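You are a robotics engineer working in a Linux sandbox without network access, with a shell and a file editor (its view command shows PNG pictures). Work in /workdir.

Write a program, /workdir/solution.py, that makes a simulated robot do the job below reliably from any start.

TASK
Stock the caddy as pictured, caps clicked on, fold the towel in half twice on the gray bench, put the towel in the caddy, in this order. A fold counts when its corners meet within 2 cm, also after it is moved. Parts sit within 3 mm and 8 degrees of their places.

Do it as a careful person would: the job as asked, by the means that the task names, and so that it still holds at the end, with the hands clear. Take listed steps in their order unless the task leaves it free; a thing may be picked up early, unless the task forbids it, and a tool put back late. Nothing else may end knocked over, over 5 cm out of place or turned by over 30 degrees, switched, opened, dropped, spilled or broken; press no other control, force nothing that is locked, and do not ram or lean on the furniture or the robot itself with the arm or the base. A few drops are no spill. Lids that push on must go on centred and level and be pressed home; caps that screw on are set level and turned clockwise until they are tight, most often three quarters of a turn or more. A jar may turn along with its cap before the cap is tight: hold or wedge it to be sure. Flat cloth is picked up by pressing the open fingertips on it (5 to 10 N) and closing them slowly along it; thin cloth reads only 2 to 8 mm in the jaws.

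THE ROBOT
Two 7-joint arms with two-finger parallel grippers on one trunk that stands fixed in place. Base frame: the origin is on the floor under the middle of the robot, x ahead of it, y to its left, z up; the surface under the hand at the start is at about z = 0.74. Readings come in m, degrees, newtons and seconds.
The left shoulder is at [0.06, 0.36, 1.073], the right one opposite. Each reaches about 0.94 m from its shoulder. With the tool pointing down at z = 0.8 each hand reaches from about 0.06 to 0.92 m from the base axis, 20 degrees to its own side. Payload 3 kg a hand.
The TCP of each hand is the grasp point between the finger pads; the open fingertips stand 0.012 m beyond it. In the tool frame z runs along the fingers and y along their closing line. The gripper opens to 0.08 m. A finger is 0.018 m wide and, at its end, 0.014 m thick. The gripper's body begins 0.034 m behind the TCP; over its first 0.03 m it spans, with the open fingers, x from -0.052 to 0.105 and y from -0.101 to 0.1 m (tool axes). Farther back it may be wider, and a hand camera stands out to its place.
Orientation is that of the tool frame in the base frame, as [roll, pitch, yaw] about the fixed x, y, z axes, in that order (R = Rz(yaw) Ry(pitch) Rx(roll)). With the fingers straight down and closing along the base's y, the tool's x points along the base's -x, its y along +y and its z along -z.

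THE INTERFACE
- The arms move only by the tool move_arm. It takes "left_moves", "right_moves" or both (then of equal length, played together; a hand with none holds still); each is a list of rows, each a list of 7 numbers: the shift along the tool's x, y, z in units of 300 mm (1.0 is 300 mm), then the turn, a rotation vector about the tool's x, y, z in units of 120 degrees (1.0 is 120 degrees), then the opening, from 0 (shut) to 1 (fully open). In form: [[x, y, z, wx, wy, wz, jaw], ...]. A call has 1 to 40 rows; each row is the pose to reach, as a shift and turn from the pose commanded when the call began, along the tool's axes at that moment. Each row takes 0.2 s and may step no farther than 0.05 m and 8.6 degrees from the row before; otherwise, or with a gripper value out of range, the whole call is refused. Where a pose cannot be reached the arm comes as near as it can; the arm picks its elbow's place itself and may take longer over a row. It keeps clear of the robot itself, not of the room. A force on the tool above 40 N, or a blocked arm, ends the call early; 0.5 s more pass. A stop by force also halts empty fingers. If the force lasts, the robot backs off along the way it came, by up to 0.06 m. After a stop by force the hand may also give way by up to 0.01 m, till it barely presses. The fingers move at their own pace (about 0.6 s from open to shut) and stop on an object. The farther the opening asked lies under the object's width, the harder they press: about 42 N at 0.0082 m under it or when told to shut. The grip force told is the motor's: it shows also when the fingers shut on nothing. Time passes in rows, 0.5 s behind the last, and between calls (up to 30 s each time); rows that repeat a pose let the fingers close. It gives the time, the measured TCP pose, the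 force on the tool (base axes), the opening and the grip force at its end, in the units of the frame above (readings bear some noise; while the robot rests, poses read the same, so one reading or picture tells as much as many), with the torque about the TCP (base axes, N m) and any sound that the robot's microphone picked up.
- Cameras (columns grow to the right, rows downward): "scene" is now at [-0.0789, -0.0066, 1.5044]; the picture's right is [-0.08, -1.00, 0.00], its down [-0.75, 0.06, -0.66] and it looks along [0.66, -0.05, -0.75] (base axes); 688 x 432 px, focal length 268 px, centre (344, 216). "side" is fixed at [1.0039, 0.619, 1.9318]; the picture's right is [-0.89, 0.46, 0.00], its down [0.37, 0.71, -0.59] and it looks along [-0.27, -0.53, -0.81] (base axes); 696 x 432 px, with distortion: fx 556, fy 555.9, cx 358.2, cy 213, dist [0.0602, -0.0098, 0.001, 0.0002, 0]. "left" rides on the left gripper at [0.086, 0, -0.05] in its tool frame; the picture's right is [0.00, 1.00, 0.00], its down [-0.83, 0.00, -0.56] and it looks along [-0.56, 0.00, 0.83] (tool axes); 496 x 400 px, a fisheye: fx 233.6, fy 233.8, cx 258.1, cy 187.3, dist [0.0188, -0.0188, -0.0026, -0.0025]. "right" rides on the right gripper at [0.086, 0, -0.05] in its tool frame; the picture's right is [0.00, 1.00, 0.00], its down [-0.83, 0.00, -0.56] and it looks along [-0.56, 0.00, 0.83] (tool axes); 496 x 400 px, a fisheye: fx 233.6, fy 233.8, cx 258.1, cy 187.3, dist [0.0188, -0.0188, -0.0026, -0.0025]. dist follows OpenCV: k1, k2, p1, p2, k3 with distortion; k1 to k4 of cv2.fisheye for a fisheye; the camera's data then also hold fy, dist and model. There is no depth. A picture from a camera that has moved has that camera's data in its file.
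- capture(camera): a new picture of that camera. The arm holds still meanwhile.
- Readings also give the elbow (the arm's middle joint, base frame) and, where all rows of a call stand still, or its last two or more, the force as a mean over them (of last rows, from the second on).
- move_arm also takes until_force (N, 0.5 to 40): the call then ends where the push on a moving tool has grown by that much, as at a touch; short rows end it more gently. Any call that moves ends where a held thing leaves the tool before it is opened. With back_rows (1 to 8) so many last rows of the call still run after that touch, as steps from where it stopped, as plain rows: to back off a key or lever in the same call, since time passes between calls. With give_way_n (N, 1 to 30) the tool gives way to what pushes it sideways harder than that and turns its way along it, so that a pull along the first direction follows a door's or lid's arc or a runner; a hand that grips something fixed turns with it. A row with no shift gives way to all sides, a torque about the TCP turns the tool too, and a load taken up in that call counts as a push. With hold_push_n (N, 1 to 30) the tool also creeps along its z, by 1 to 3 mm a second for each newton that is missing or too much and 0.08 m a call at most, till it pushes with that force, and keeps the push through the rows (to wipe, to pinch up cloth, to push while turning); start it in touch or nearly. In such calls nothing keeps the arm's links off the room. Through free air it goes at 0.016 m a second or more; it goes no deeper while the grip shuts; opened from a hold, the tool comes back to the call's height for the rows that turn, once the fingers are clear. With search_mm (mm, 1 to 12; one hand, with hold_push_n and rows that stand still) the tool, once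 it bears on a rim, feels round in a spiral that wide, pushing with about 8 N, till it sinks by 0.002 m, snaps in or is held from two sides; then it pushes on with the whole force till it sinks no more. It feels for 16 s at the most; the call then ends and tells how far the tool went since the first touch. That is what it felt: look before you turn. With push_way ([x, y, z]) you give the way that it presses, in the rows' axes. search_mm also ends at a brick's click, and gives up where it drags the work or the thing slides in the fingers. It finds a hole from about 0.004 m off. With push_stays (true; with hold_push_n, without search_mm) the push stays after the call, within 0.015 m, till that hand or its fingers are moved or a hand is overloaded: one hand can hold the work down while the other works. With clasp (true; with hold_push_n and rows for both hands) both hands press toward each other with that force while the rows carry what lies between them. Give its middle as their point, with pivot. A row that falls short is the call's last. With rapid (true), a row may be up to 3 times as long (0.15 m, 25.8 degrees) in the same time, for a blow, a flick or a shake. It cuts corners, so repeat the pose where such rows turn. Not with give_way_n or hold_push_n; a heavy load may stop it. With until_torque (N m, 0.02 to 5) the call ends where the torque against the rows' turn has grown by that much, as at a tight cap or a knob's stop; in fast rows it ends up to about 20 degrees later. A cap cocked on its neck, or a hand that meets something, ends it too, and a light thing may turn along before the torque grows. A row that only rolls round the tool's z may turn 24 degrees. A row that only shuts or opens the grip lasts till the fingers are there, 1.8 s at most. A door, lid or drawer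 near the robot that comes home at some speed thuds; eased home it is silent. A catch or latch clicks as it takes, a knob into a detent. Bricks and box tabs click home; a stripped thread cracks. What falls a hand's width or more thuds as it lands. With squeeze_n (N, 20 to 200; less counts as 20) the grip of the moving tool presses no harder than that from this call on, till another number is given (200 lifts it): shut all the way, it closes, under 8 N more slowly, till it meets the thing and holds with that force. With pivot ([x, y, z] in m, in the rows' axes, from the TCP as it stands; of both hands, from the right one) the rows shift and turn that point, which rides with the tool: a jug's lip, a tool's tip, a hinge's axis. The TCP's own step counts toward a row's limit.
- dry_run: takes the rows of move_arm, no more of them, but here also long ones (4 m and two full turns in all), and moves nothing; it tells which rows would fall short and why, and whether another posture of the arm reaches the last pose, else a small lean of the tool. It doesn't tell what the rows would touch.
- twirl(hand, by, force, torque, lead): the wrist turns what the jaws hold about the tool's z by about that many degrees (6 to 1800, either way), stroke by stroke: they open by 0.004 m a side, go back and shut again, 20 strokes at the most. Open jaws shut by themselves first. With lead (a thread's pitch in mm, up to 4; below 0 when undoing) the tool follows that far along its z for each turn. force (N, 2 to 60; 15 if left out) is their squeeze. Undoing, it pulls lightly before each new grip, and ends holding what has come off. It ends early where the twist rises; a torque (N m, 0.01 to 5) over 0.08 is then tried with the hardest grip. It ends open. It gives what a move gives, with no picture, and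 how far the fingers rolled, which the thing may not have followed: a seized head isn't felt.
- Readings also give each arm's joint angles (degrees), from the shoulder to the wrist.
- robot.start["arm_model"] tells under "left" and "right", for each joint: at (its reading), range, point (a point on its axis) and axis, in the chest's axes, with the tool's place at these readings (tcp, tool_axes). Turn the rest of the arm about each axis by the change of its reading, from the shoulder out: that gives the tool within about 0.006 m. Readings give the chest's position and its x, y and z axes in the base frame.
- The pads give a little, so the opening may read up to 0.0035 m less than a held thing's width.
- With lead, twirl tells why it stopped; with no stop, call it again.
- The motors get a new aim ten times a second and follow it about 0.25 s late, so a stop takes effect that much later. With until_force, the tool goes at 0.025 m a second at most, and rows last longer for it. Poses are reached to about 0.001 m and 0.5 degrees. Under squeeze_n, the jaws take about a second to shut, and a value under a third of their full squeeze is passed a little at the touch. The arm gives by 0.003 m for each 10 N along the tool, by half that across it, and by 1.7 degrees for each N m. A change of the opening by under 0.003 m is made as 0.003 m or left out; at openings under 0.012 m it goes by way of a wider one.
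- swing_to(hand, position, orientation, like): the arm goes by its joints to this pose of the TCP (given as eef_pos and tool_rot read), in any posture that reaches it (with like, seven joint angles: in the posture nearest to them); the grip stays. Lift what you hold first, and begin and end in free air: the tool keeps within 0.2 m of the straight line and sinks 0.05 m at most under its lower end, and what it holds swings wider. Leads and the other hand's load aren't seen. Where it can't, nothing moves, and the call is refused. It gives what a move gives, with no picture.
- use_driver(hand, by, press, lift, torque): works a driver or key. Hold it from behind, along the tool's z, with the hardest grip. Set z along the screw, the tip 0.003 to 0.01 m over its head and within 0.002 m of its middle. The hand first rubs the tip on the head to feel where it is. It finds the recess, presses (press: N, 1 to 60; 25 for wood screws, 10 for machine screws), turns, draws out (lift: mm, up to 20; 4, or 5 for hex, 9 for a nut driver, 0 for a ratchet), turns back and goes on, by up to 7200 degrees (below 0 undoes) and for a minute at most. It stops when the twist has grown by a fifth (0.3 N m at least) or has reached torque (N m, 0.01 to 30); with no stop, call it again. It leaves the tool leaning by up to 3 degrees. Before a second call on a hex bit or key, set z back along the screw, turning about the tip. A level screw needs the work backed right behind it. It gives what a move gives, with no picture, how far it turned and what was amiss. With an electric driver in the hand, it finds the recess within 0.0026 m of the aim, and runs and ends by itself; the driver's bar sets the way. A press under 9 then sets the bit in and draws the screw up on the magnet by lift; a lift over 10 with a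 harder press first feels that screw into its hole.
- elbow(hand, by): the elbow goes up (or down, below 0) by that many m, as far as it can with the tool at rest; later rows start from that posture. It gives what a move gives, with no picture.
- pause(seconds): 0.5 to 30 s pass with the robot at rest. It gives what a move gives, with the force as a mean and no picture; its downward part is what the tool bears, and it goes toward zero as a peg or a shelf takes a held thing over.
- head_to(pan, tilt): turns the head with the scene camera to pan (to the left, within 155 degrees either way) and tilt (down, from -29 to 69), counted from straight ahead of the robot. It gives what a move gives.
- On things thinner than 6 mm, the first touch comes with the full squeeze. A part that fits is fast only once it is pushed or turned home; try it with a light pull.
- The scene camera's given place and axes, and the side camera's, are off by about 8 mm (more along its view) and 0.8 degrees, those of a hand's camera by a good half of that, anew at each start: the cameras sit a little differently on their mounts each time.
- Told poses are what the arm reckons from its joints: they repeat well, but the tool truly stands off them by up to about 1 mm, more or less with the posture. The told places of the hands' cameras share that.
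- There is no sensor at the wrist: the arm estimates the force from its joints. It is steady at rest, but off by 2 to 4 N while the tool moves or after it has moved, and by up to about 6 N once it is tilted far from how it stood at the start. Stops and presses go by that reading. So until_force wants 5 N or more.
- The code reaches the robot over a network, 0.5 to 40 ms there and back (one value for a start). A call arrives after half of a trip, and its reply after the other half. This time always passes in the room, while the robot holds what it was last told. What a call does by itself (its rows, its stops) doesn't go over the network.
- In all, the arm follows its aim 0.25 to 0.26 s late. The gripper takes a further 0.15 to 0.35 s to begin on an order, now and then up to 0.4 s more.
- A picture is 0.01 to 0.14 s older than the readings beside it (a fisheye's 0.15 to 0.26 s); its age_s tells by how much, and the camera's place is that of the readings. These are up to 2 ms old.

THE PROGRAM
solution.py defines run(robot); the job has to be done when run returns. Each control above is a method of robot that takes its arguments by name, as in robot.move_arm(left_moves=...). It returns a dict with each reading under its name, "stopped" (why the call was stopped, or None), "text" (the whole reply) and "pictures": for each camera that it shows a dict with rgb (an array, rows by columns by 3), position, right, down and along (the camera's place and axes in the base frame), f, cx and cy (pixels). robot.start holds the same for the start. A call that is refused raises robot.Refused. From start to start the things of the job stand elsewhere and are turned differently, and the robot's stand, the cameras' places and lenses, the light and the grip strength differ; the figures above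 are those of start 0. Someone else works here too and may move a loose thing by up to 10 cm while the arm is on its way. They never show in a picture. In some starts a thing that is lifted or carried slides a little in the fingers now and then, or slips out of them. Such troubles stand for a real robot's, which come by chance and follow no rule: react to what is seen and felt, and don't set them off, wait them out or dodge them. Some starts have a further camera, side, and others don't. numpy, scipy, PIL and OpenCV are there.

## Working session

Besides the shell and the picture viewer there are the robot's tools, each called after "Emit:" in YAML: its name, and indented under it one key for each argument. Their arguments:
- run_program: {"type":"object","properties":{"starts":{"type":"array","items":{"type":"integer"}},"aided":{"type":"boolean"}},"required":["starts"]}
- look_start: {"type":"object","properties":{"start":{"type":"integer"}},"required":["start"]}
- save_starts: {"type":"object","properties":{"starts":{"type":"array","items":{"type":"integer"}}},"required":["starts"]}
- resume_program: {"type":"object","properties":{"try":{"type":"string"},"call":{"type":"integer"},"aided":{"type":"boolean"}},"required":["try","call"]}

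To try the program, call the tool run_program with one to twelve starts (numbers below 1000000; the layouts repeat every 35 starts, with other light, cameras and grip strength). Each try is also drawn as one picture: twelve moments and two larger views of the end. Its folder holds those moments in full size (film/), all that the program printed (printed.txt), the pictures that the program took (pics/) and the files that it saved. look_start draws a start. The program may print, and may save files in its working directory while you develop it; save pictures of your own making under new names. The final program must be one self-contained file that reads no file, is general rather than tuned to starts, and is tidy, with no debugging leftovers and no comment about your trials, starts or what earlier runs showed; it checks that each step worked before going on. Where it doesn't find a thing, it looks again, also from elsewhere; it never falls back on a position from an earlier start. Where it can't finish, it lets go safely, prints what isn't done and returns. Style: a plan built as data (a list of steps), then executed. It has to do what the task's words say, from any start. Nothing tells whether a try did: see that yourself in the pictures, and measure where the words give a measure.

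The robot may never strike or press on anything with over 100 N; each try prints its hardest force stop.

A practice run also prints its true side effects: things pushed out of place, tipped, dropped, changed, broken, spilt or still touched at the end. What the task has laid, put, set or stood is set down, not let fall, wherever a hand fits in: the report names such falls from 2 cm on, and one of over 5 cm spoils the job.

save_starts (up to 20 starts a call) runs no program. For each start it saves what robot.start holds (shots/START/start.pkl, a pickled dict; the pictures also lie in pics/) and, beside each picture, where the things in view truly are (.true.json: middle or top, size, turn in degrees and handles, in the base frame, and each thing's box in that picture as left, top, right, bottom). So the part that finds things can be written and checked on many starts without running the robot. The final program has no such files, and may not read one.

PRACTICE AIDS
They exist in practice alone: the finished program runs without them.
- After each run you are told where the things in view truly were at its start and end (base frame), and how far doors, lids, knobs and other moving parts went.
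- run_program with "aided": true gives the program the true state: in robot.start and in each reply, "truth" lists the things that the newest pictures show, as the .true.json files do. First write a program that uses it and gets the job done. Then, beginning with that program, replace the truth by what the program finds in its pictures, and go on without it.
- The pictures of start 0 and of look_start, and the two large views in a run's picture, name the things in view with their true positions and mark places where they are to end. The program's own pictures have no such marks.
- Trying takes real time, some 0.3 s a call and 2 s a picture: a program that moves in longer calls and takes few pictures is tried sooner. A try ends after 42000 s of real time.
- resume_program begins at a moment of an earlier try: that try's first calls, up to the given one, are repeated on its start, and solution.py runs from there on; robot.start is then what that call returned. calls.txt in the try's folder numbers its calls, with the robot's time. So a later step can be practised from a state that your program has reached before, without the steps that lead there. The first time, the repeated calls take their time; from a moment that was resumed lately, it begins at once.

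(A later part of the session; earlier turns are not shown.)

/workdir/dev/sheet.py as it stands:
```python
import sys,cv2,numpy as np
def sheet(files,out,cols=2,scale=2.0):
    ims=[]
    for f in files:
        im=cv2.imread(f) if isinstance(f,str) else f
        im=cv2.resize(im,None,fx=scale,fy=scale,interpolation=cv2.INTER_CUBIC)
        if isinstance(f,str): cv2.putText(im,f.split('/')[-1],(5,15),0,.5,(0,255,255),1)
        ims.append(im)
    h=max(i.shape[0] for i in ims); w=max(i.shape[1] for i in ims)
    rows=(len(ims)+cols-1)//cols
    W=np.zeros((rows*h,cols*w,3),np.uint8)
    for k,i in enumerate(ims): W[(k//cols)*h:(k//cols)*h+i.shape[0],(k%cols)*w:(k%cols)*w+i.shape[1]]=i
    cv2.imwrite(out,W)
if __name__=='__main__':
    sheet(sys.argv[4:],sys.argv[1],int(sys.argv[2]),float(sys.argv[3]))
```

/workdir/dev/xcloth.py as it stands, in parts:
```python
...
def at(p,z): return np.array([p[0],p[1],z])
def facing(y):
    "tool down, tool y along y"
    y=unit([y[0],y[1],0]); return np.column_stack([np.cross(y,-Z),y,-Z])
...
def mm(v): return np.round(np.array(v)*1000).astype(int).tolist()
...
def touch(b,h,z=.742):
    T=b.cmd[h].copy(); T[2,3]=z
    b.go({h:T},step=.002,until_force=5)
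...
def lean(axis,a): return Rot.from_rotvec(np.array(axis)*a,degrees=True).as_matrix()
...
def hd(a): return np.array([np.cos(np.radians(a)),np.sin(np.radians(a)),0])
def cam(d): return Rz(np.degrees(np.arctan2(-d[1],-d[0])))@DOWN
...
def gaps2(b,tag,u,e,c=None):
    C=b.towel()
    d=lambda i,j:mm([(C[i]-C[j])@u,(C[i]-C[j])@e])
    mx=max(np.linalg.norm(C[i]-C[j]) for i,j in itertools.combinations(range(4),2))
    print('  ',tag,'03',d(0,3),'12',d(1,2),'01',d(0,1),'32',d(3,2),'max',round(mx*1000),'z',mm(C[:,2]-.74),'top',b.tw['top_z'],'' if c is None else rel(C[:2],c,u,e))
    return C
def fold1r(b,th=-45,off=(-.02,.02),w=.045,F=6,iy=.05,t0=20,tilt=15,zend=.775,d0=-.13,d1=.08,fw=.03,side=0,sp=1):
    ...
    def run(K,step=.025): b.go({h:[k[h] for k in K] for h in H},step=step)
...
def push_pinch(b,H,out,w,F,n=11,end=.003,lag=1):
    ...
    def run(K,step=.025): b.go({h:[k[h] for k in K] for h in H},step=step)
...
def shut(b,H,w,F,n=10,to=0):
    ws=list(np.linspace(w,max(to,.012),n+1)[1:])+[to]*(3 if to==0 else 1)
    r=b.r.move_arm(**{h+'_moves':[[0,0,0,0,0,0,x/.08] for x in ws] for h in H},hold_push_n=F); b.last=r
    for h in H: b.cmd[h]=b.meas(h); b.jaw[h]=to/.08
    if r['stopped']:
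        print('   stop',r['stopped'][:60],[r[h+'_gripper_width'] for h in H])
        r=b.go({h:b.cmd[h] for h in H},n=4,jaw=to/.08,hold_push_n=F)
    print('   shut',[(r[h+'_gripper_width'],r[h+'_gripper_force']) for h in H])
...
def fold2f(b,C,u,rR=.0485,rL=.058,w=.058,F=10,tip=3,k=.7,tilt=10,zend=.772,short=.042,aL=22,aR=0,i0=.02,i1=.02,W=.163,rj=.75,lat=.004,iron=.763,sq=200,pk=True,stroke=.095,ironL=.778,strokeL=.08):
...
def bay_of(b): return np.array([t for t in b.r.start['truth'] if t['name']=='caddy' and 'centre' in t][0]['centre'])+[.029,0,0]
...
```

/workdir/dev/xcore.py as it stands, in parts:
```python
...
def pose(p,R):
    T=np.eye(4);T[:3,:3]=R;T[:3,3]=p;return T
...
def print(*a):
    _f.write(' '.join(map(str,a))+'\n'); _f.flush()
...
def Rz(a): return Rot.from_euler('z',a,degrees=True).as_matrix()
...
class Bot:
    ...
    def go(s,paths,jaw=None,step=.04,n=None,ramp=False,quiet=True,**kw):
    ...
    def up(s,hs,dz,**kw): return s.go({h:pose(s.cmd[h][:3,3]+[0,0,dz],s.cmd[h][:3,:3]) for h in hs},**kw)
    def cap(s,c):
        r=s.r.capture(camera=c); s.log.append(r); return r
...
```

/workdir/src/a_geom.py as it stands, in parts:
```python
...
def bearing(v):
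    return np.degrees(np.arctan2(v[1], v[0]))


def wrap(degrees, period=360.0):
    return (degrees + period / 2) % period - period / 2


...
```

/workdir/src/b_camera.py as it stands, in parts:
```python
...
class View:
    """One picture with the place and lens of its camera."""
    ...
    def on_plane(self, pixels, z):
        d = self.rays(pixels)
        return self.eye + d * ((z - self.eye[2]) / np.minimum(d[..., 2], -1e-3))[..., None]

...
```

```bash
cd /workdir; sed -n '1,35p;67,70p;118,146p;237,247p;289,296p;378,382p;411,480p' dev/xcloth.py; tail -20 solution.py; cat runs/030_start56/calls.txt; cat runs/030_start56/log.txt; cat dev/xshow.py
```

```text
import os,json,itertools
Z=np.array([0,0,1.])
def unit(v): v=np.array(v,float); return v/np.linalg.norm(v)
def at(p,z): return np.array([p[0],p[1],z])
def facing(y):
    "tool down, tool y along y"
    y=unit([y[0],y[1],0]); return np.column_stack([np.cross(y,-Z),y,-Z])
REC={}
def mm(v): return np.round(np.array(v)*1000).astype(int).tolist()
def gaps(b,tag):
    C=b.towel()
    if C is None: C=b.towel('scene')
    d=lambda i,j:np.round((C[i]-C[j])[:2]*1000).astype(int).tolist()
    mx=max(np.linalg.norm(C[i]-C[j]) for i,j in itertools.combinations(range(4),2))
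    print('  ',tag,'03',d(0,3),'12',d(1,2),'01',d(0,1),'32',d(3,2),'max',round(mx*1000),'top',b.tw['top_z'],b.tw['lies_open'])
    REC[tag]=C.tolist(); return C
def touch(b,h,z=.742):
    T=b.cmd[h].copy(); T[2,3]=z
    b.go({h:T},step=.002,until_force=5)
def close(b,H,F,n,shift=None):
    for k in range(3):
        r=b.go({h:pose(b.cmd[h][:3,3]+(0 if shift is None else shift),b.cmd[h][:3,:3]) for h in H},n=n,jaw=0,ramp=True,hold_push_n=F)
        print('   pinch',[(r[h+'_gripper_width'],r[h+'_gripper_force'],r[h+'_eef_pos'][2]) for h in H],str(r['stopped'])[:70])
        if not r['stopped']: break
        for h in H: b.jaw[h]=min(1,r[h+'_gripper_width']/.08)
        shift=None
def lay(b,H,way,travel,end_z,tilt,n=12,flat=.04,step=.025):
    way=np.array(way,float); S={h:b.cmd[h].copy() for h in H}; ax=np.cross([0,0,1],way)
    path={h:[] for h in H}
    for t in np.linspace(0,1,n+1)[1:]:
        u=min(1,t*travel/(travel-flat))
        for h in H:
            p=S[h][:3,3]+way*t*travel; p[2]=S[h][2,3]+(end_z-S[h][2,3])*u
            path[h].append(pose(p,Rot.from_rotvec(ax*tilt*u,degrees=True).as_matrix()@S[h][:3,:3]))
    b.go(path,step=step)
def start_no():
    import re
    m=re.search(r'start(\d+)',os.getcwd()); return int(m.group(1)) if m else None
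def lean(axis,a): return Rot.from_rotvec(np.array(axis)*a,degrees=True).as_matrix()
def hd(a): return np.array([np.cos(np.radians(a)),np.sin(np.radians(a)),0])
def cam(d): return Rz(np.degrees(np.arctan2(-d[1],-d[0])))@DOWN
def rel(C,c,u,e): return [mm([(p-c)@u,(p-c)@e]) for p in C]
def gaps2(b,tag,u,e,c=None):
    C=b.towel()
    d=lambda i,j:mm([(C[i]-C[j])@u,(C[i]-C[j])@e])
    mx=max(np.linalg.norm(C[i]-C[j]) for i,j in itertools.combinations(range(4),2))
    print('  ',tag,'03',d(0,3),'12',d(1,2),'01',d(0,1),'32',d(3,2),'max',round(mx*1000),'z',mm(C[:,2]-.74),'top',b.tw['top_z'],'' if c is None else rel(C[:2],c,u,e))
    return C
def fold1r(b,th=-45,off=(-.02,.02),w=.045,F=6,iy=.05,t0=20,tilt=15,zend=.775,d0=-.13,d1=.08,fw=.03,side=0,sp=1):
    H=('left','right'); sg={'left':1,'right':-1}
    C=b.towel('side'); c=C.mean(0)
    ey=unit(C[0]+C[3]-C[1]-C[2]); ex=np.cross(ey,Z)
    P={h:c+ey*sg[h]*(.171-iy) for h in H}; R={h:facing(ex*sg[h]) for h in H}
    b.go({h:[pose(at(P[h],.92),R[h]),pose(at(P[h],.76),R[h])] for h in H},jaw=w/.08)
    for h in H: touch(b,h)
    close(b,H,F,14)
    b.go({h:pose(at(P[h],.935),R[h]) for h in H},step=.02)
    e=hd(th);u=hd(th+90);way=-e; c2=c+[*off,0]
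    def pair(p,z,a,t):
        v=hd(a); return {h:pose(at(p+v*sg[h]*(.171-iy),z),lean(v,-t)@cam(v*sg[h])) for h in H}
    K=[pair(c+(c2+way*d0-u*side-c)*s,.935-.01*s,90+th*s,t0*s) for s in np.linspace(0,1,7)[1:]]
    b.go({h:[k[h] for k in K] for h in H},step=.025)
    K=[]
    for s in np.linspace(0,1,13)[1:]:
        q=min(1,s*(d1-d0)/(d1-d0-.04)); K.append(pair(c2+way*(d0+(d1-d0)*s)-u*side*(1-q),.925+(zend-.925)*q,90+th,t0+(tilt-t0)*q))
    b.go({h:[k[h] for k in K] for h in H},step=.025)
    letgo(b,H,way,{h:cam(u*sg[h]) for h in H},fw); C=gaps2(b,'f1',u,e,c2)
    return C
def push_pinch(b,H,out,w,F,n=11,end=.003,lag=1):
    "jaws shut while the inner finger stays put"
    S={h:b.cmd[h].copy() for h in H}
    ws=list(np.linspace(w,.012,n+1)[1:])+[0]*4
    sh=[0]*lag+[(w-max(x,end))/2 for x in ws]
    r=b.r.move_arm(**{h+'_moves':b.rows(h,[pose(S[h][:3,3]-out*s,S[h][:3,:3]) for s in sh[:len(ws)]],[x/.08 for x in ws]) for h in H},hold_push_n=F); b.last=r
    for h in H: b.cmd[h]=b.meas(h); b.jaw[h]=0
    if r['stopped']:
        print('   stop',r['stopped'][:60],[r[h+'_gripper_width'] for h in H])
        r=b.go({h:pose(at(S[h][:3,3]-out*sh[-1],b.cmd[h][2,3]),S[h][:3,:3]) for h in H},n=4,jaw=0,hold_push_n=F)
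    print('   ppinch',[(r[h+'_gripper_width'],r[h+'_gripper_force']) for h in H])
def shut(b,H,w,F,n=10,to=0):
    ws=list(np.linspace(w,max(to,.012),n+1)[1:])+[to]*(3 if to==0 else 1)
    r=b.r.move_arm(**{h+'_moves':[[0,0,0,0,0,0,x/.08] for x in ws] for h in H},hold_push_n=F); b.last=r
    for h in H: b.cmd[h]=b.meas(h); b.jaw[h]=to/.08
    if r['stopped']:
        print('   stop',r['stopped'][:60],[r[h+'_gripper_width'] for h in H])
        r=b.go({h:b.cmd[h] for h in H},n=4,jaw=to/.08,hold_push_n=F)
    print('   shut',[(r[h+'_gripper_width'],r[h+'_gripper_force']) for h in H])
def peek(b,h,p,d,dist=.12,z=.80,back=True):
    "low look at p along d"
    d=unit(d); R=lean(np.cross(d,Z),32)@cam(-d); P=at(p-d*(dist-.095),z)
    b.go({h:[pose(at(P-d*.04,.9),R),pose(P,R)]},jaw=1); b.cap(h)
    if back: b.go({h:pose(at(P-d*.04,.92),R)})
def topviews(b,C,u,e):
    c=C.mean(0)-e*.083
    b.go({'left':pose(at(c+u*.17-e*.2,.98),cam(-e)),'right':pose(at(c-u*.16-e*.01,.86),cam(e))},jaw=1); b.cap('right')
    b.go({'right':pose(at(c+u*.16-e*.01,.86),cam(e)),'left':pose(at(c+u*.2-e*.3,.98),cam(-e))}); b.cap('right')
    json.dump([C.tolist(),u.tolist()],open('C.json','w'))
def fold2f(b,C,u,rR=.0485,rL=.058,w=.058,F=10,tip=3,k=.7,tilt=10,zend=.772,short=.042,aL=22,aR=0,i0=.02,i1=.02,W=.163,rj=.75,lat=.004,iron=.763,sq=200,pk=True,stroke=.095,ironL=.778,strokeL=.08):
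    H=('left','right'); e=np.cross(u,Z); c=C.mean(0); A=(C[0]+C[3])/2; A=A+u*((C[0]-A)@u)
    off={'right':-e*i0,'left':-e*(W-i1)}; reach={'right':rR,'left':rL}
    ax=np.cross(Z,u); R={'right':lean(u,aR)@cam(e),'left':lean(u,-aL)@cam(-e)}
    Rt={h:lean(ax,tip)@R[h] for h in H}
    P={h:A+off[h]-u*(reach[h]-w/2) for h in H}
    b.go({'left':pose(at(P['left']-e*.12,.93),cam(-e)),'right':pose(at(P['right']+e*.06-u*.1,.93),cam(e))},jaw=w/.08,squeeze_n=sq)
    b.go({h:[pose(at(P[h]+(off[h]+e*W/2)*.3,.84),Rt[h]),pose(at(P[h],.77),Rt[h])] for h in H})
    for h in H: touch(b,h)
    push_pinch(b,H,u,w,F)
    C1=b.towel(); print('   moved',mm((C1-C)@u),mm((C1-C)@e),'z',mm(C1[:,2]-.74))
    if pk: b.cap('right')
    S={h:b.cmd[h][:3,3].copy() for h in H}
    B=(C1[1]+C1[2])/2; l=(B-A)@e+lat; L=(S['right']-B)@u-short
    def pair(s,z,t,l): return {h:pose(at(S[h]-u*s+e*l,z),lean(ax,t)@R[h]) for h in H}
    def run(K,step=.025): b.go({h:[k[h] for k in K] for h in H},step=step)
    z0=S['right'][2]
    run([pair(L/2*(1-np.cos(t)),z0+(zend-z0)*t/np.pi+k*L/2*np.sin(t),-tilt*t/np.pi,l*t/np.pi) for t in np.linspace(0,np.pi,17)[1:]],.02)
    gaps2(b,'held',u,e); print('   w',[b.last[h+'_gripper_width'] for h in H])
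    h='left'; b.go({h:b.cmd[h]},n=5,jaw=rj)
    b.go({h:[pair(L,ironL,0,l)[h],pair(L+strokeL,ironL,0,l)[h]]},step=.008)
    b.go({h:[pose(b.cmd[h][:3,3]+Z*.08-e*.03,R[h]),pose(at(c-e*.3+u*.1,.98),cam(-e))]},step=.025)
    h='right'; b.go({h:b.cmd[h]},n=5,jaw=rj); gaps2(b,'open',u,e)
    if pk: b.cap('right')
    b.go({h:[pair(L,iron,0,l)[h],pair(L+stroke,iron,0,l)[h]]},step=.008)
    b.go({h:pose(b.cmd[h][:3,3]+Z*.08,R[h])},step=.015)
    C=b.towel(); m=C.mean(0)+u*.083-e*.083
    b.go({'right':pose(at(m+e*.0,.90),cam(e))},jaw=1); b.cap('right'); C=gaps2(b,'f2',u,e)
    if pk: peek(b,'right',C.mean(0)+u*.05,-e,dist=.08)
    return C,u,e
def bay_of(b): return np.array([t for t in b.r.start['truth'] if t['name']=='caddy' and 'centre' in t][0]['centre'])+[.029,0,0]
def slide(b,C,u,e,F=6):
    h='right'; m=C.mean(0)+u*.085-e*.083; bay=bay_of(b); R=cam(e)
    b.go({h:[pose(at(m,.85),R),pose(at(m,.772),R)]},jaw=1); touch(b,h)
    z=b.cmd[h][2,3]; b.go({h:b.cmd[h]},n=3,hold_push_n=F)
    X=np.array([1.,0,0]); b.go({h:pose(at(bay+[0,.225,0],b.cmd[h][2,3]),facing(-X))},step=.01,hold_push_n=F)
    b.up([h],.08,step=.015); u=X; e=np.cross(u,Z); C=gaps2(b,'slid',u,e,bay+[0,.225,0]); return C,u,e
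def transfer3(b,C,u,e,along=.08,reach=.046,w=.058,F=10,tip=8,zc=.795,zend=.775,tilt=10,fw=.07,end=.004):
    h='right'; bay=bay_of(b)
    E=C.mean(0)+u*along; E=E+e*(max(C@e)-E@e)
    R=lean(np.cross(Z,e),tip)@facing(-e); P=E-e*(reach-w/2)
    b.go({h:[pose(at(P,.86),R),pose(at(P,.775),R)]},jaw=w/.08); touch(b,h); print('   touch',b.last[h+'_eef_pos'][2]); b.cap(h)
    push_pinch(b,[h],e,w,F,end=end); gaps2(b,'grip',u,e); b.cap(h)
    p0=b.cmd[h][:3,3].copy(); p3=at([p0[0],bay[1]-.085+reach],0); R=lean(np.cross(Z,e),tilt)@facing(-e)
    b.go({h:[pose(at(p0+(p3-p0)*t,z),R) for t,z in((.08,zc),(.85,zc),(1,zend))]},step=.012); gaps2(b,'in',u,e); b.cap(h)
    b.go({h:b.cmd[h]},n=4,jaw=.4)
    b.go({h:[pose(at(p3,.772),facing(-e)),pose(at(p3+e*.03,.772),facing(-e)),pose(at(p3+e*.03,.79),facing(-e))]},step=.008)
    b.go({h:pose(at(p3+e*.065,.79),facing(-e))},step=.008)
    b.go({h:[pose(at(p3+e*.065,.86),facing(-e)),pose(at(bay,.92),facing(-e))]},step=.015); b.go({h:b.cmd[h]},jaw=1); b.cap(h); gaps2(b,'END',u,e,bay)

def run(robot):
    import traceback
    b=Bot(robot)
    try: trial(b,start_no())
    except Exception: print(traceback.format_exc()[-600:])
    R=lean(np.cross(Z,e),tip)@facing(-e); P=E-e*(reach-w/2)
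    b.go({h:[pose(at(P,.86),R),pose(at(P,.775),R)]},jaw=w/.08); touch(b,h); print('   touch',b.last[h+'_eef_pos'][2]); b.cap(h)
    push_pinch(b,[h],e,w,F,end=end); gaps2(b,'grip',u,e); b.cap(h)
    p0=b.cmd[h][:3,3].copy(); p3=at([p0[0],bay[1]-.085+reach],0); R=lean(np.cross(Z,e),tilt)@facing(-e)
    b.go({h:[pose(at(p0+(p3-p0)*t,z),R) for t,z in((.08,zc),(.85,zc),(1,zend))]},step=.012); gaps2(b,'in',u,e); b.cap(h)
    b.go({h:b.cmd[h]},n=4,jaw=.4)
    b.go({h:[pose(at(p3,.772),facing(-e)),pose(at(p3+e*.03,.772),facing(-e)),pose(at(p3+e*.03,.79),facing(-e))]},step=.008)
    b.go({h:pose(at(p3+e*.065,.79),facing(-e))},step=.008)
    b.go({h:[pose(at(p3+e*.065,.86),facing(-e)),pose(at(bay,.92),facing(-e))]},step=.015); b.go({h:b.cmd[h]},jaw=1); b.cap(h); gaps2(b,'END',u,e,bay)

def run(robot):
    import traceback
    b=Bot(robot)
    try: trial(b,start_no())
    except Exception: print(traceback.format_exc()[-600:])
def trial(b,s):
    p={56:dict(),91:dict(reach=.052,w=.064),126:dict(along=.03),161:dict(reach=.07,w=.08,tip=6)}[s]
    print('P',s,p)
    C=fold1r(b,th=-70,iy=.035,off=(.01,-.02)); C,u,e=fold2f(b,C,hd(20),aL=15,iron=.761,pk=False,lat=.004)
    C,u,e=slide(b,C,u,e); transfer3(b,C,u,e,**p)
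1 0.1 s capture
2 4.2 s move_arm
3 5.8 s move_arm
4 7.6 s move_arm
5 17.6 s move_arm
6 20.1 s move_arm
7 23.6 s move_arm
8 26.6 s move_arm
9 28.3 s move_arm
10 29.8 s move_arm
11 29.9 s capture
12 32.9 s move_arm
13 34.7 s move_arm
14 36.8 s move_arm
15 39.4 s move_arm
16 43.7 s move_arm
17 43.7 s capture
18 49.8 s move_arm
19 49.9 s capture
20 52.0 s move_arm
21 54.9 s move_arm
22 59.3 s move_arm
23 62.2 s move_arm
24 62.3 s capture
25 65.6 s move_arm
26 67.7 s move_arm
27 67.8 s capture
28 69.1 s move_arm
29 69.1 s capture
30 69.2 s capture
31 70.5 s move_arm
32 73.1 s move_arm
33 74.2 s move_arm
34 77.1 s move_arm
35 78.9 s move_arm
36 78.9 s capture
37 82.7 s move_arm
38 83.3 s move_arm
39 83.3 s capture
40 84.4 s move_arm
41 85.8 s move_arm
42 85.8 s capture
43 85.8 s capture
44 90.6 s move_arm
45 90.6 s capture
46 90.7 s capture
47 92.4 s move_arm
48 94.7 s move_arm
49 96.3 s move_arm
50 99.6 s move_arm
51 101.1 s move_arm
52 101.2 s capture
53 101.2 s capture
P 56 {}
   pinch [(0.0022, 41.3, 0.7541), (0.0022, 41.1, 0.7536)] None
   f1 03 [8, 2] 12 [7, -6] 01 [344, 1] 32 [343, -7] max 351 z [1, 1, 3, 3] top 0.757 [[177, 64], [-167, 63]]
   ppinch [(0.0099, 39.8), (0.0048, 11.4)]
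   moved [-43, 7, 6, -30] [-4, 4, 3, -8] z [2, 1, 2, 35]
   held 03 [4, 6] 12 [6, -7] 01 [43, 0] 32 [44, -14] max 67 z [16, 1, 2, 51] top 0.791 
   w [0.0098, 0.0038]
   open 03 [23, 9] 12 [6, -7] 01 [32, -1] 32 [15, -17] max 49 z [31, 1, 2, 42] top 0.782 
   f2 03 [12, 4] 12 [6, -7] 01 [0, 4] 32 [-7, -8] max 17 z [16, 1, 3, 5] top 0.767 
   slid 03 [12, 5] 12 [6, -8] 01 [-1, 5] 32 [-7, -8] max 17 z [16, 1, 3, 5] top 0.768 [[-81, 84], [-80, 79]]
   touch 0.782
   stop stopped in row 2 (right hand): the force on the tool passed  [0.0497]
   ppinch [(0.0, 30.4)]
   grip 03 [12, 5] 12 [6, -8] 01 [-1, 5] 32 [-7, -8] max 17 z [16, 1, 3, 5] top 0.768 
   in 03 [12, 5] 12 [6, -8] 01 [-1, 5] 32 [-7, -8] max 17 z [16, 1, 3, 5] top 0.768 
   END 03 [12, 5] 12 [6, -8] 01 [-1, 5] 32 [-7, -8] max 17 z [16, 1, 3, 5] top 0.768 [[-81, -141], [-80, -146]]
import sys,glob,cv2,re
sys.path.insert(0,'/workdir/dev')
from sheet import sheet
runs=sorted(glob.glob("/workdir/runs/"+sys.argv[1]+"_*")) if len(sys.argv[1])==3 else sorted(glob.glob("/workdir/runs/*"))[-int(sys.argv[1]):]
ims=[]
for R in runs:
    for l in open(R+'/log.txt'):
        l=re.sub(r'go (left|right) .*-> \[[^\]]*, ([0-9.]+)\] .*F (\[.*\]) w',r'\1 z\2 \3 w',l.rstrip())
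        if len(sys.argv)>3 and l.startswith('   towel'): continue
        print(l[:150])
    for f in sorted(glob.glob(R+'/pics/*.png')):
        n=f.split('/')[-1]
        if n.startswith('000') or 'side' in n: continue
        im=cv2.imread(f)
        if 'scene' in n: im=cv2.resize(im[60:300,200:498],(496,400),interpolation=cv2.INTER_CUBIC)
        cv2.putText(im,R.split('start')[-1]+' '+n[:3],(5,15),0,.5,(0,255,255),1)
        ims.append(im)
sheet(ims,'/workdir/dev/a.png',int(sys.argv[2]),4.0/int(sys.argv[2])*.9)
```

```bash
cd /workdir; python - <<'E'
s=open('dev/xcloth.py').read()
add='''
def orange(rgb):
    h=cv2.cvtColor(rgb,cv2.COLOR_RGB2HSV); return ((h[...,0]>4)&(h[...,0]<22)&(h[...,1]>110)&(h[...,2]>50)).astype(np.uint8)
def extent(b,h,u,e,z=.748):
    v=View(b.cap(h)['pictures'][h]); m=cv2.morphologyEx(orange(v.rgb),cv2.MORPH_OPEN,np.ones((3,3)))
    c=max(cv2.findContours(m,0,1)[0],key=cv2.contourArea)[:,0]; return v.on_plane(c,z)
def slide2(b,C,u,e,un,dy=.27,F=6):
    h='right'; m=C.mean(0)+u*.085-e*.083; bay=bay_of(b); a=wrap(bearing(un)-bearing(u))
    R=cam(e) if a>-45 else cam(-e*0+u)
    b.go({h:[pose(at(m,.85),R),pose(at(m,.785),R)]},jaw=1); touch(b,h)
    b.go({h:b.cmd[h]},n=3,hold_push_n=F)
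    b.go({h:pose(at(bay+[0,dy,0],b.cmd[h][2,3]),Rz(a)@R)},n=int(max(10,abs(a)/5)),hold_push_n=F)
    b.up([h],.08,step=.015); u=un; e=np.cross(u,Z); C=gaps2(b,'slid',u,e,bay+[0,dy,0]); return C,u,e
def transfer4(b,C,u,e,dx=0,reach=.046,w=.058,F=10,tip=8,zc=.795,zend=.775,tilt=10,end=.004,sym=False,dy=.27):
    h='right'; bay=bay_of(b); o=np.array([0,-1.,0]); m=bay+[0,dy,0]
    b.go({h:pose(at(m+o*.06+[.03,0,0],.93),facing(-o))}); P=extent(b,h,u,e,.752)
    E=m+[dx,0,0]; E[1]=P[abs(P[:,0]-E[0])<.01,1].min(); print('   edge',mm(E-m),'x',mm([P[:,0].min()-m[0],P[:,0].max()-m[0]]),'y',mm([P[:,1].min()-m[1],P[:,1].max()-m[1]]))
    R=lean(np.cross(Z,o),tip)@facing(-o); P=E-o*(reach-w/2)
    b.go({h:[pose(at(P,.86),R),pose(at(P,.79),R)]},jaw=w/.08); touch(b,h); print('   touch',b.last[h+'_eef_pos'][2])
    if sym: shut(b,[h],w,F)
    else: push_pinch(b,[h],o,w,F,end=end)
    gaps2(b,'grip',u,e); b.cap(h)
    p0=b.cmd[h][:3,3].copy(); p3=at([p0[0],bay[1]-.085+reach*.7],0); R=lean(np.cross(Z,o),tilt)@facing(-o)
    b.go({h:[pose(at(p0+(p3-p0)*t,z),R) for t,z in((.08,zc),(.85,zc),(1,zend))]},step=.012); gaps2(b,'in',u,e); b.cap(h)
    b.go({h:b.cmd[h]},n=4,jaw=.5)
    b.go({h:[pose(at(p3,.86),facing(-o)),pose(at(bay+[.03,0,0],.93),facing(-o))]},step=.015); b.go({h:b.cmd[h]},jaw=1); b.cap(h); gaps2(b,'END',u,e,bay)
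'''
s=s.replace('\ndef run(robot):',add+'\ndef run(robot):')
open('dev/xcloth.py','w').write(s)
E
cat > dev/mk.sh <<'E'
#!/bin/bash
cd /workdir; cat src/a_geom.py src/b_camera.py dev/xcore.py dev/xcloth.py > solution.py; cat >> solution.py
E
chmod +x dev/mk.sh
dev/mk.sh <<'E'
def trial(b,s):
    a,p={56:(0,dict()),91:(-90,dict(reach=.04)),126:(0,dict(dx=-.05)),161:(-90,dict(reach=.04,sym=True))}[s]
    print('P',s,a,p)
    C=fold1r(b,th=-70,iy=.035,off=(.01,-.02)); C,u,e=fold2f(b,C,hd(20),aL=15,iron=.761,pk=False,lat=.004)
    C,u,e=slide2(b,C,u,e,hd(a)); transfer4(b,C,u,e,**p)
E
python -c "import solution"
```

```text
(no output)
```

Emit:
run_program:
  starts: [56,91,126,161]
  aided: true

```text
start 56: the program ran to its end; ended at 104 s after 51 calls; force stops 0; side effects: none; picture: runs/031_start56/film.png
truly, at the start (base frame, m): polish bottle middle [0.456, 0.285, 0.795], turned -171.0 degrees; cleaner bottle middle [0.526, 0.227, 0.795], turned -155.0 degrees; red buffing block middle [0.635, 0.286, 0.752], turned 112.0 degrees; blue buffing block middle [0.41, 0.26, 0.782], turned 111.0 degrees; black bottle cap middle [0.555, 0.343, 0.76], turned 122.0 degrees; black bottle cap middle [0.38, 0.314, 0.76], turned 120.0 degrees; towel middle [0.517, -0.071, 0.741], its own corners [[0.343, 0.109, 0.741], [0.342, -0.233, 0.741], [0.683, -0.243, 0.741], [0.684, 0.1, 0.741]], 100% lying open; gray bench top [0.697, -0.07, 0.74], turned 90.0 degrees; caddy top [0.531, -0.4, 0.746], turned -90.0 degrees; care goods board middle [0.472, 0.258, 0.746], turned -81.0 degrees; caddy middle [0.502, -0.4, 0.752], turned -90.0 degrees; towel tub middle [0.767, 0.415, 0.77], turned -107.0 degrees; care kit leaflet middle [0.855, -0.105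, 0.873], turned -97.0 degrees
truly, at the end (base frame, m): polish bottle middle [0.456, 0.285, 0.795], turned -171.0 degrees; cleaner bottle middle [0.526, 0.227, 0.795], turned -155.0 degrees; red buffing block middle [0.635, 0.286, 0.752], turned 112.0 degrees; blue buffing block middle [0.41, 0.26, 0.782], turned 111.0 degrees; black bottle cap middle [0.555, 0.343, 0.76], turned 122.0 degrees; black bottle cap middle [0.38, 0.314, 0.76], turned 120.0 degrees; towel middle [0.523, -0.384, 0.759], its own corners [[0.447, -0.491, 0.753], [0.525, -0.277, 0.769], [0.441, -0.476, 0.747], [0.436, -0.48, 0.748]], 25% lying open; gray bench top [0.697, -0.07, 0.74], turned 90.0 degrees; caddy top [0.531, -0.4, 0.746], turned -90.0 degrees; caddy middle [0.502, -0.4, 0.752], turned -90.0 degrees; care goods board middle [0.472, 0.258, 0.746], turned -81.0 degrees; towel tub middle [0.767, 0.415, 0.77], turned -107.0 degrees; care kit leaflet middle [0.855, -0.105, 0.873], turned -97.0 degrees

start 91: the program ran to its end; ended at 102 s after 51 calls; force stops 0; side effects: none; picture: runs/031_start91/film.png
truly, at the start (base frame, m): polish bottle middle [0.456, 0.285, 0.795], turned -171.0 degrees; cleaner bottle middle [0.526, 0.227, 0.795], turned -155.0 degrees; red buffing block middle [0.635, 0.286, 0.752], turned 112.0 degrees; blue buffing block middle [0.41, 0.26, 0.782], turned 111.0 degrees; black bottle cap middle [0.555, 0.343, 0.76], turned 122.0 degrees; black bottle cap middle [0.38, 0.314, 0.76], turned 120.0 degrees; towel middle [0.517, -0.071, 0.741], its own corners [[0.343, 0.109, 0.741], [0.342, -0.233, 0.741], [0.683, -0.243, 0.741], [0.684, 0.1, 0.741]], 100% lying open; gray bench top [0.697, -0.07, 0.74], turned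 90.0 degrees; caddy top [0.531, -0.4, 0.746], turned -90.0 degrees; care goods board middle [0.472, 0.258, 0.746], turned -81.0 degrees; caddy middle [0.502, -0.4, 0.752], turned -90.0 degrees; towel tub middle [0.767, 0.415, 0.77], turned -107.0 degrees; care kit leaflet middle [0.855, -0.105, 0.873], turned -97.0 degrees
truly, at the end (base frame, m): polish bottle middle [0.456, 0.285, 0.795], turned -171.0 degrees; cleaner bottle middle [0.526, 0.227, 0.795], turned -155.0 degrees; red buffing block middle [0.635, 0.286, 0.752], turned 112.0 degrees; blue buffing block middle [0.41, 0.26, 0.782], turned 111.0 degrees; black bottle cap middle [0.555, 0.343, 0.76], turned 122.0 degrees; black bottle cap middle [0.38, 0.314, 0.76], turned 120.0 degrees; towel middle [0.499, -0.358, 0.755], its own corners [[0.477, -0.277, 0.793], [0.492, -0.246, 0.759], [0.491, -0.245, 0.781], [0.493, -0.263, 0.785]], 26% lying open; gray bench top [0.697, -0.07, 0.74], turned 90.0 degrees; caddy top [0.532, -0.397, 0.746], turned -90.0 degrees; caddy middle [0.503, -0.397, 0.752], turned -90.0 degrees; care goods board middle [0.472, 0.258, 0.746], turned -81.0 degrees; towel tub middle [0.767, 0.415, 0.77], turned -107.0 degrees; care kit leaflet middle [0.855, -0.105, 0.873], turned -97.0 degrees

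start 126: the program ran to its end; ended at 98 s after 51 calls; force stops 0; side effects: none; picture: runs/031_start126/film.png
truly, at the start (base frame, m): polish bottle middle [0.456, 0.285, 0.795], turned -171.0 degrees; cleaner bottle middle [0.526, 0.227, 0.795], turned -155.0 degrees; red buffing block middle [0.635, 0.286, 0.752], turned 112.0 degrees; blue buffing block middle [0.41, 0.26, 0.782], turned 111.0 degrees; black bottle cap middle [0.555, 0.343, 0.76], turned 122.0 degrees; black bottle cap middle [0.38, 0.314, 0.76], turned 120.0 degrees; towel middle [0.517, -0.071, 0.741], its own corners [[0.343, 0.109, 0.741], [0.342, -0.233, 0.741], [0.683, -0.243, 0.741], [0.684, 0.1, 0.741]], 100% lying open; gray bench top [0.697, -0.07, 0.74], turned 90.0 degrees; caddy top [0.531, -0.4, 0.746], turned -90.0 degrees; care goods board middle [0.472, 0.258, 0.746], turned -81.0 degrees; caddy middle [0.502, -0.4, 0.752], turned -90.0 degrees; towel tub middle [0.767, 0.415, 0.77], turned -107.0 degrees; care kit leaflet middle [0.855, -0.105, 0.873], turned -97.0 degrees
truly, at the end (base frame, m): polish bottle middle [0.456, 0.285, 0.795], turned -171.0 degrees; cleaner bottle middle [0.526, 0.227, 0.795], turned -155.0 degrees; red buffing block middle [0.635, 0.286, 0.752], turned 112.0 degrees; blue buffing block middle [0.41, 0.26, 0.782], turned 111.0 degrees; black bottle cap middle [0.555, 0.343, 0.76], turned 122.0 degrees; black bottle cap middle [0.38, 0.314, 0.76], turned 120.0 degrees; towel middle [0.497, -0.359, 0.762], its own corners [[0.443, -0.475, 0.76], [0.474, -0.269, 0.741], [0.429, -0.464, 0.747], [0.425, -0.466, 0.748]], 26% lying open; gray bench top [0.697, -0.07, 0.74], turned 90.0 degrees; caddy top [0.531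, -0.4, 0.746], turned -90.0 degrees; caddy middle [0.502, -0.4, 0.752], turned -90.0 degrees; care goods board middle [0.472, 0.258, 0.746], turned -81.0 degrees; towel tub middle [0.767, 0.415, 0.77], turned -107.0 degrees; care kit leaflet middle [0.855, -0.105, 0.873], turned -97.0 degrees

start 161: the program ran to its end; ended at 106 s after 51 calls; force stops 0; side effects: none; picture: runs/031_start161/film.png
truly, at the start (base frame, m): polish bottle middle [0.456, 0.285, 0.795], turned -171.0 degrees; cleaner bottle middle [0.526, 0.227, 0.795], turned -155.0 degrees; red buffing block middle [0.635, 0.286, 0.752], turned 112.0 degrees; blue buffing block middle [0.41, 0.26, 0.782], turned 111.0 degrees; black bottle cap middle [0.555, 0.343, 0.76], turned 122.0 degrees; black bottle cap middle [0.38, 0.314, 0.76], turned 120.0 degrees; towel middle [0.517, -0.071, 0.741], its own corners [[0.343, 0.109, 0.741], [0.342, -0.233, 0.741], [0.683, -0.243, 0.741], [0.684, 0.1, 0.741]], 100% lying open; gray bench top [0.697, -0.07, 0.74], turned 90.0 degrees; caddy top [0.531, -0.4, 0.746], turned -90.0 degrees; care goods board middle [0.472, 0.258, 0.746], turned -81.0 degrees; caddy middle [0.502, -0.4, 0.752], turned -90.0 degrees; towel tub middle [0.767, 0.415, 0.77], turned -107.0 degrees; care kit leaflet middle [0.855, -0.105, 0.873], turned -97.0 degrees
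truly, at the end (base frame, m): polish bottle middle [0.456, 0.285, 0.795], turned -171.0 degrees; cleaner bottle middle [0.526, 0.227, 0.795], turned -155.0 degrees; red buffing block middle [0.635, 0.286, 0.752], turned 112.0 degrees; blue buffing block middle [0.41, 0.26, 0.782], turned 111.0 degrees; black bottle cap middle [0.555, 0.343, 0.76], turned 122.0 degrees; black bottle cap middle [0.38, 0.314, 0.76], turned 120.0 degrees; towel middle [0.524, -0.396, 0.751], its own corners [[0.438, -0.323, 0.76], [0.441, -0.32, 0.747], [0.439, -0.316, 0.749], [0.444, -0.322, 0.751]], 27% lying open; gray bench top [0.697, -0.07, 0.74], turned 90.0 degrees; caddy top [0.531, -0.4, 0.746], turned -90.0 degrees; caddy middle [0.502, -0.4, 0.752], turned -90.0 degrees; care goods board middle [0.472, 0.258, 0.746], turned -81.0 degrees; towel tub middle [0.767, 0.415, 0.77], turned -107.0 degrees; care kit leaflet middle [0.855, -0.105, 0.873], turned -97.0 degrees
```

```bash
cd /workdir; python dev/xshow.py 031 5
```

```text
P 126 0 {'dx': -0.05}
   pinch [(0.0024, 24.1, 0.754), (0.0024, 23.7, 0.7545)] None
   f1 03 [9, 2] 12 [9, -2] 01 [343, 2] 32 [343, -2] max 352 z [1, 1, 2, 3] top 0.757 [[178, 66], [-165, 64]]
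   ppinch [(0.0088, 19.5), (0.0063, 10.2)]
   moved [-45, 7, 9, -37] [-3, 4, 4, -5] z [2, 1, 2, 37]
   held 03 [6, 10] 12 [9, -3] 01 [37, 3] 32 [40, -10] max 63 z [16, 1, 2, 50] top 0.79
   w [0.0066, 0.0035]
   open 03 [31, 9] 12 [9, -3] 01 [35, -4] 32 [12, -17] max 52 z [29, 1, 2, 43] top 0.786
   f2 03 [13, 3] 12 [9, -3] 01 [-4, 3] 32 [-8, -3] max 18 z [15, 1, 2, 3] top 0.786
   slid 03 [14, 3] 12 [9, -4] 01 [-1, 5] 32 [-6, -2] max 18 z [15, 1, 2, 4] top 0.787 [[-92, 79], [-91, 74]]
   edge [-50, -76, 0] x [-119, 69] y [-77, 101]
   touch 0.7585
   ppinch [(0.008, 21.3)]
   grip 03 [12, 0] 12 [7, -2] 01 [-1, -2] 32 [-6, -4] max 17 z [14, 1, 10, 12] top 0.787
   in 03 [8, -11] 12 [43, -190] 01 [-40, 180] 32 [-5, 1] max 198 z [28, 1, 19, 21] top 0.819
   END 03 [18, 9] 12 [45, -195] 01 [-31, 206] 32 [-4, 2] max 209 z [20, 1, 7, 8] top 0.817 [[-88, 75], [-57, -131]]
P 161 -90 {'reach': 0.04, 'sym': True}
   pinch [(0.0022, 29.5, 0.7537), (0.0022, 29.0, 0.7535)] None
   f1 03 [9, 1] 12 [9, 0] 01 [343, 2] 32 [342, 1] max 351 z [1, 1, 2, 3] top 0.757 [[174, 61], [-169, 59]]
   ppinch [(0.0074, 15.3), (0.004, 8.8)]
   moved [-45, 5, 5, -34] [1, 2, 2, -5] z [2, 1, 2, 35]
   held 03 [5, 7] 12 [9, 0] 01 [43, 3] 32 [46, -4] max 65 z [17, 1, 2, 48] top 0.788
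   w [0.0068, 0.0037]
   open 03 [23, 8] 12 [9, 0] 01 [32, -1] 32 [18, -9] max 50 z [30, 1, 2, 38] top 0.778
   f2 03 [2, 6] 12 [9, 0] 01 [-7, 4] 32 [0, -2] max 16 z [15, 1, 3, 6] top 0.775
   slid 03 [3, 6] 12 [9, -1] 01 [-7, 4] 32 [-1, -3] max 16 z [15, 1, 3, 6] top 0.768 [[-85, 90], [-78, 86]]
   edge [0, -77, 0] x [-99, 81] y [-82, 93]
   touch 0.7582
   shut [(0.004, 29.5)]
   grip 03 [2, 6] 12 [9, 0] 01 [-3, 2] 32 [4, -4] max 14 z [15, 1, 3, 5] top 0.774
   in 03 [1, 6] 12 [4, -2] 01 [3, 3] 32 [6, -5] max 14 z [20, 7, 9, 11] top 0.793
   END 03 [1, 6] 12 [4, -2] 01 [3, 3] 32 [6, -5] max 14 z [20, 7, 9, 11] top 0.779 [[-77, 93], [-80, 90]]
P 56 0 {}
   pinch [(0.0022, 41.0, 0.754), (0.0022, 41.2, 0.7537)] None
   f1 03 [9, 2] 12 [8, -4] 01 [343, -2] 32 [342, -7] max 351 z [1, 1, 2, 3] top 0.757 [[174, 65], [-169, 66]]
   ppinch [(0.0066, 24.5), (0.0035, 41.0)]
   moved [-45, 8, 8, -33] [-2, 4, 5, -5] z [2, 1, 2, 36]
   held 03 [4, 6] 12 [8, -5] 01 [38, 4] 32 [42, -7] max 64 z [16, 1, 2, 50] top 0.79
   w [0.0062, 0.0031]
   open 03 [42, 4] 12 [8, -5] 01 [40, 2] 32 [6, -7] max 56 z [31, 1, 2, 40] top 0.78
   f2 03 [11, 5] 12 [8, -5] 01 [-4, 10] 32 [-7, 1] max 17 z [14, 1, 2, 4] top 0.769
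   slid 03 [10, 5] 12 [8, -5] 01 [-4, 11] 32 [-6, 1] max 17 z [14, 1, 2, 4] top 0.768 [[-84, 88], [-80, 77]]
   edge [0, -80, 0] x [-101, 76] y [-85, 90]
   touch 0.7582
   ppinch [(0.0066, 17.6)]
   grip 03 [4, -1] 12 [1, -4] 01 [1, 6] 32 [-2, 3] max 33 z [33, 1, 1, 1] top 0.778
   in 03 [8, 8] 12 [78, -196] 01 [-74, 208] 32 [-4, 4] max 221 z [25, 29, 7, 7] top 0.804
   END 03 [11, 11] 12 [84, -199] 01 [-78, 214] 32 [-5, 4] max 228 z [13, 29, 7, 8] top 0.802 [[-84, 91], [-6, -123]]
P 91 -90 {'reach': 0.04}
   pinch [(0.0023, 26.8, 0.7536), (0.0023, 27.1, 0.7538)] None
   f1 03 [10, 1] 12 [7, -3] 01 [343, -3] 32 [340, -6] max 350 z [1, 1, 2, 3] top 0.757 [[176, 64], [-167, 67]]
   ppinch [(0.0115, 26.9), (0.004, 27.3)]
   moved [-46, 8, 5, -33] [-1, 2, 1, -5] z [3, 1, 2, 37]
   held 03 [6, 5] 12 [7, -5] 01 [41, 3] 32 [43, -7] max 65 z [17, 1, 2, 51] top 0.791
   w [0.0112, 0.0032]
   open 03 [18, 19] 12 [7, -5] 01 [25, 13] 32 [15, -11] max 44 z [23, 1, 2, 42] top 0.782
   f2 03 [19, 21] 12 [9, -1] 01 [4, 18] 32 [-6, -4] max 31 z [18, 1, 3, 4] top 0.769
   slid 03 [14, 15] 12 [8, -1] 01 [0, 12] 32 [-6, -4] max 25 z [18, 1, 3, 4] top 0.769 [[-78, 91], [-78, 79]]
   edge [0, -133, 0] x [-112, 68] y [-136, 84]
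   touch 0.7812
   ppinch [(0.0031, 10.0)]
   grip 03 [14, 16] 12 [8, 0] 01 [0, 12] 32 [-6, -4] max 25 z [18, 1, 2, 4] top 0.768
   in 03 [14, 16] 12 [1, -1] 01 [31, 15] 32 [18, -2] max 48 z [53, 20, 42, 46] top 0.793
   END 03 [14, 16] 12 [1, -1] 01 [31, 15] 32 [18, -2] max 48 z [53, 19, 41, 45] top 0.793 [[-123, 54], [-154, 39]]
```

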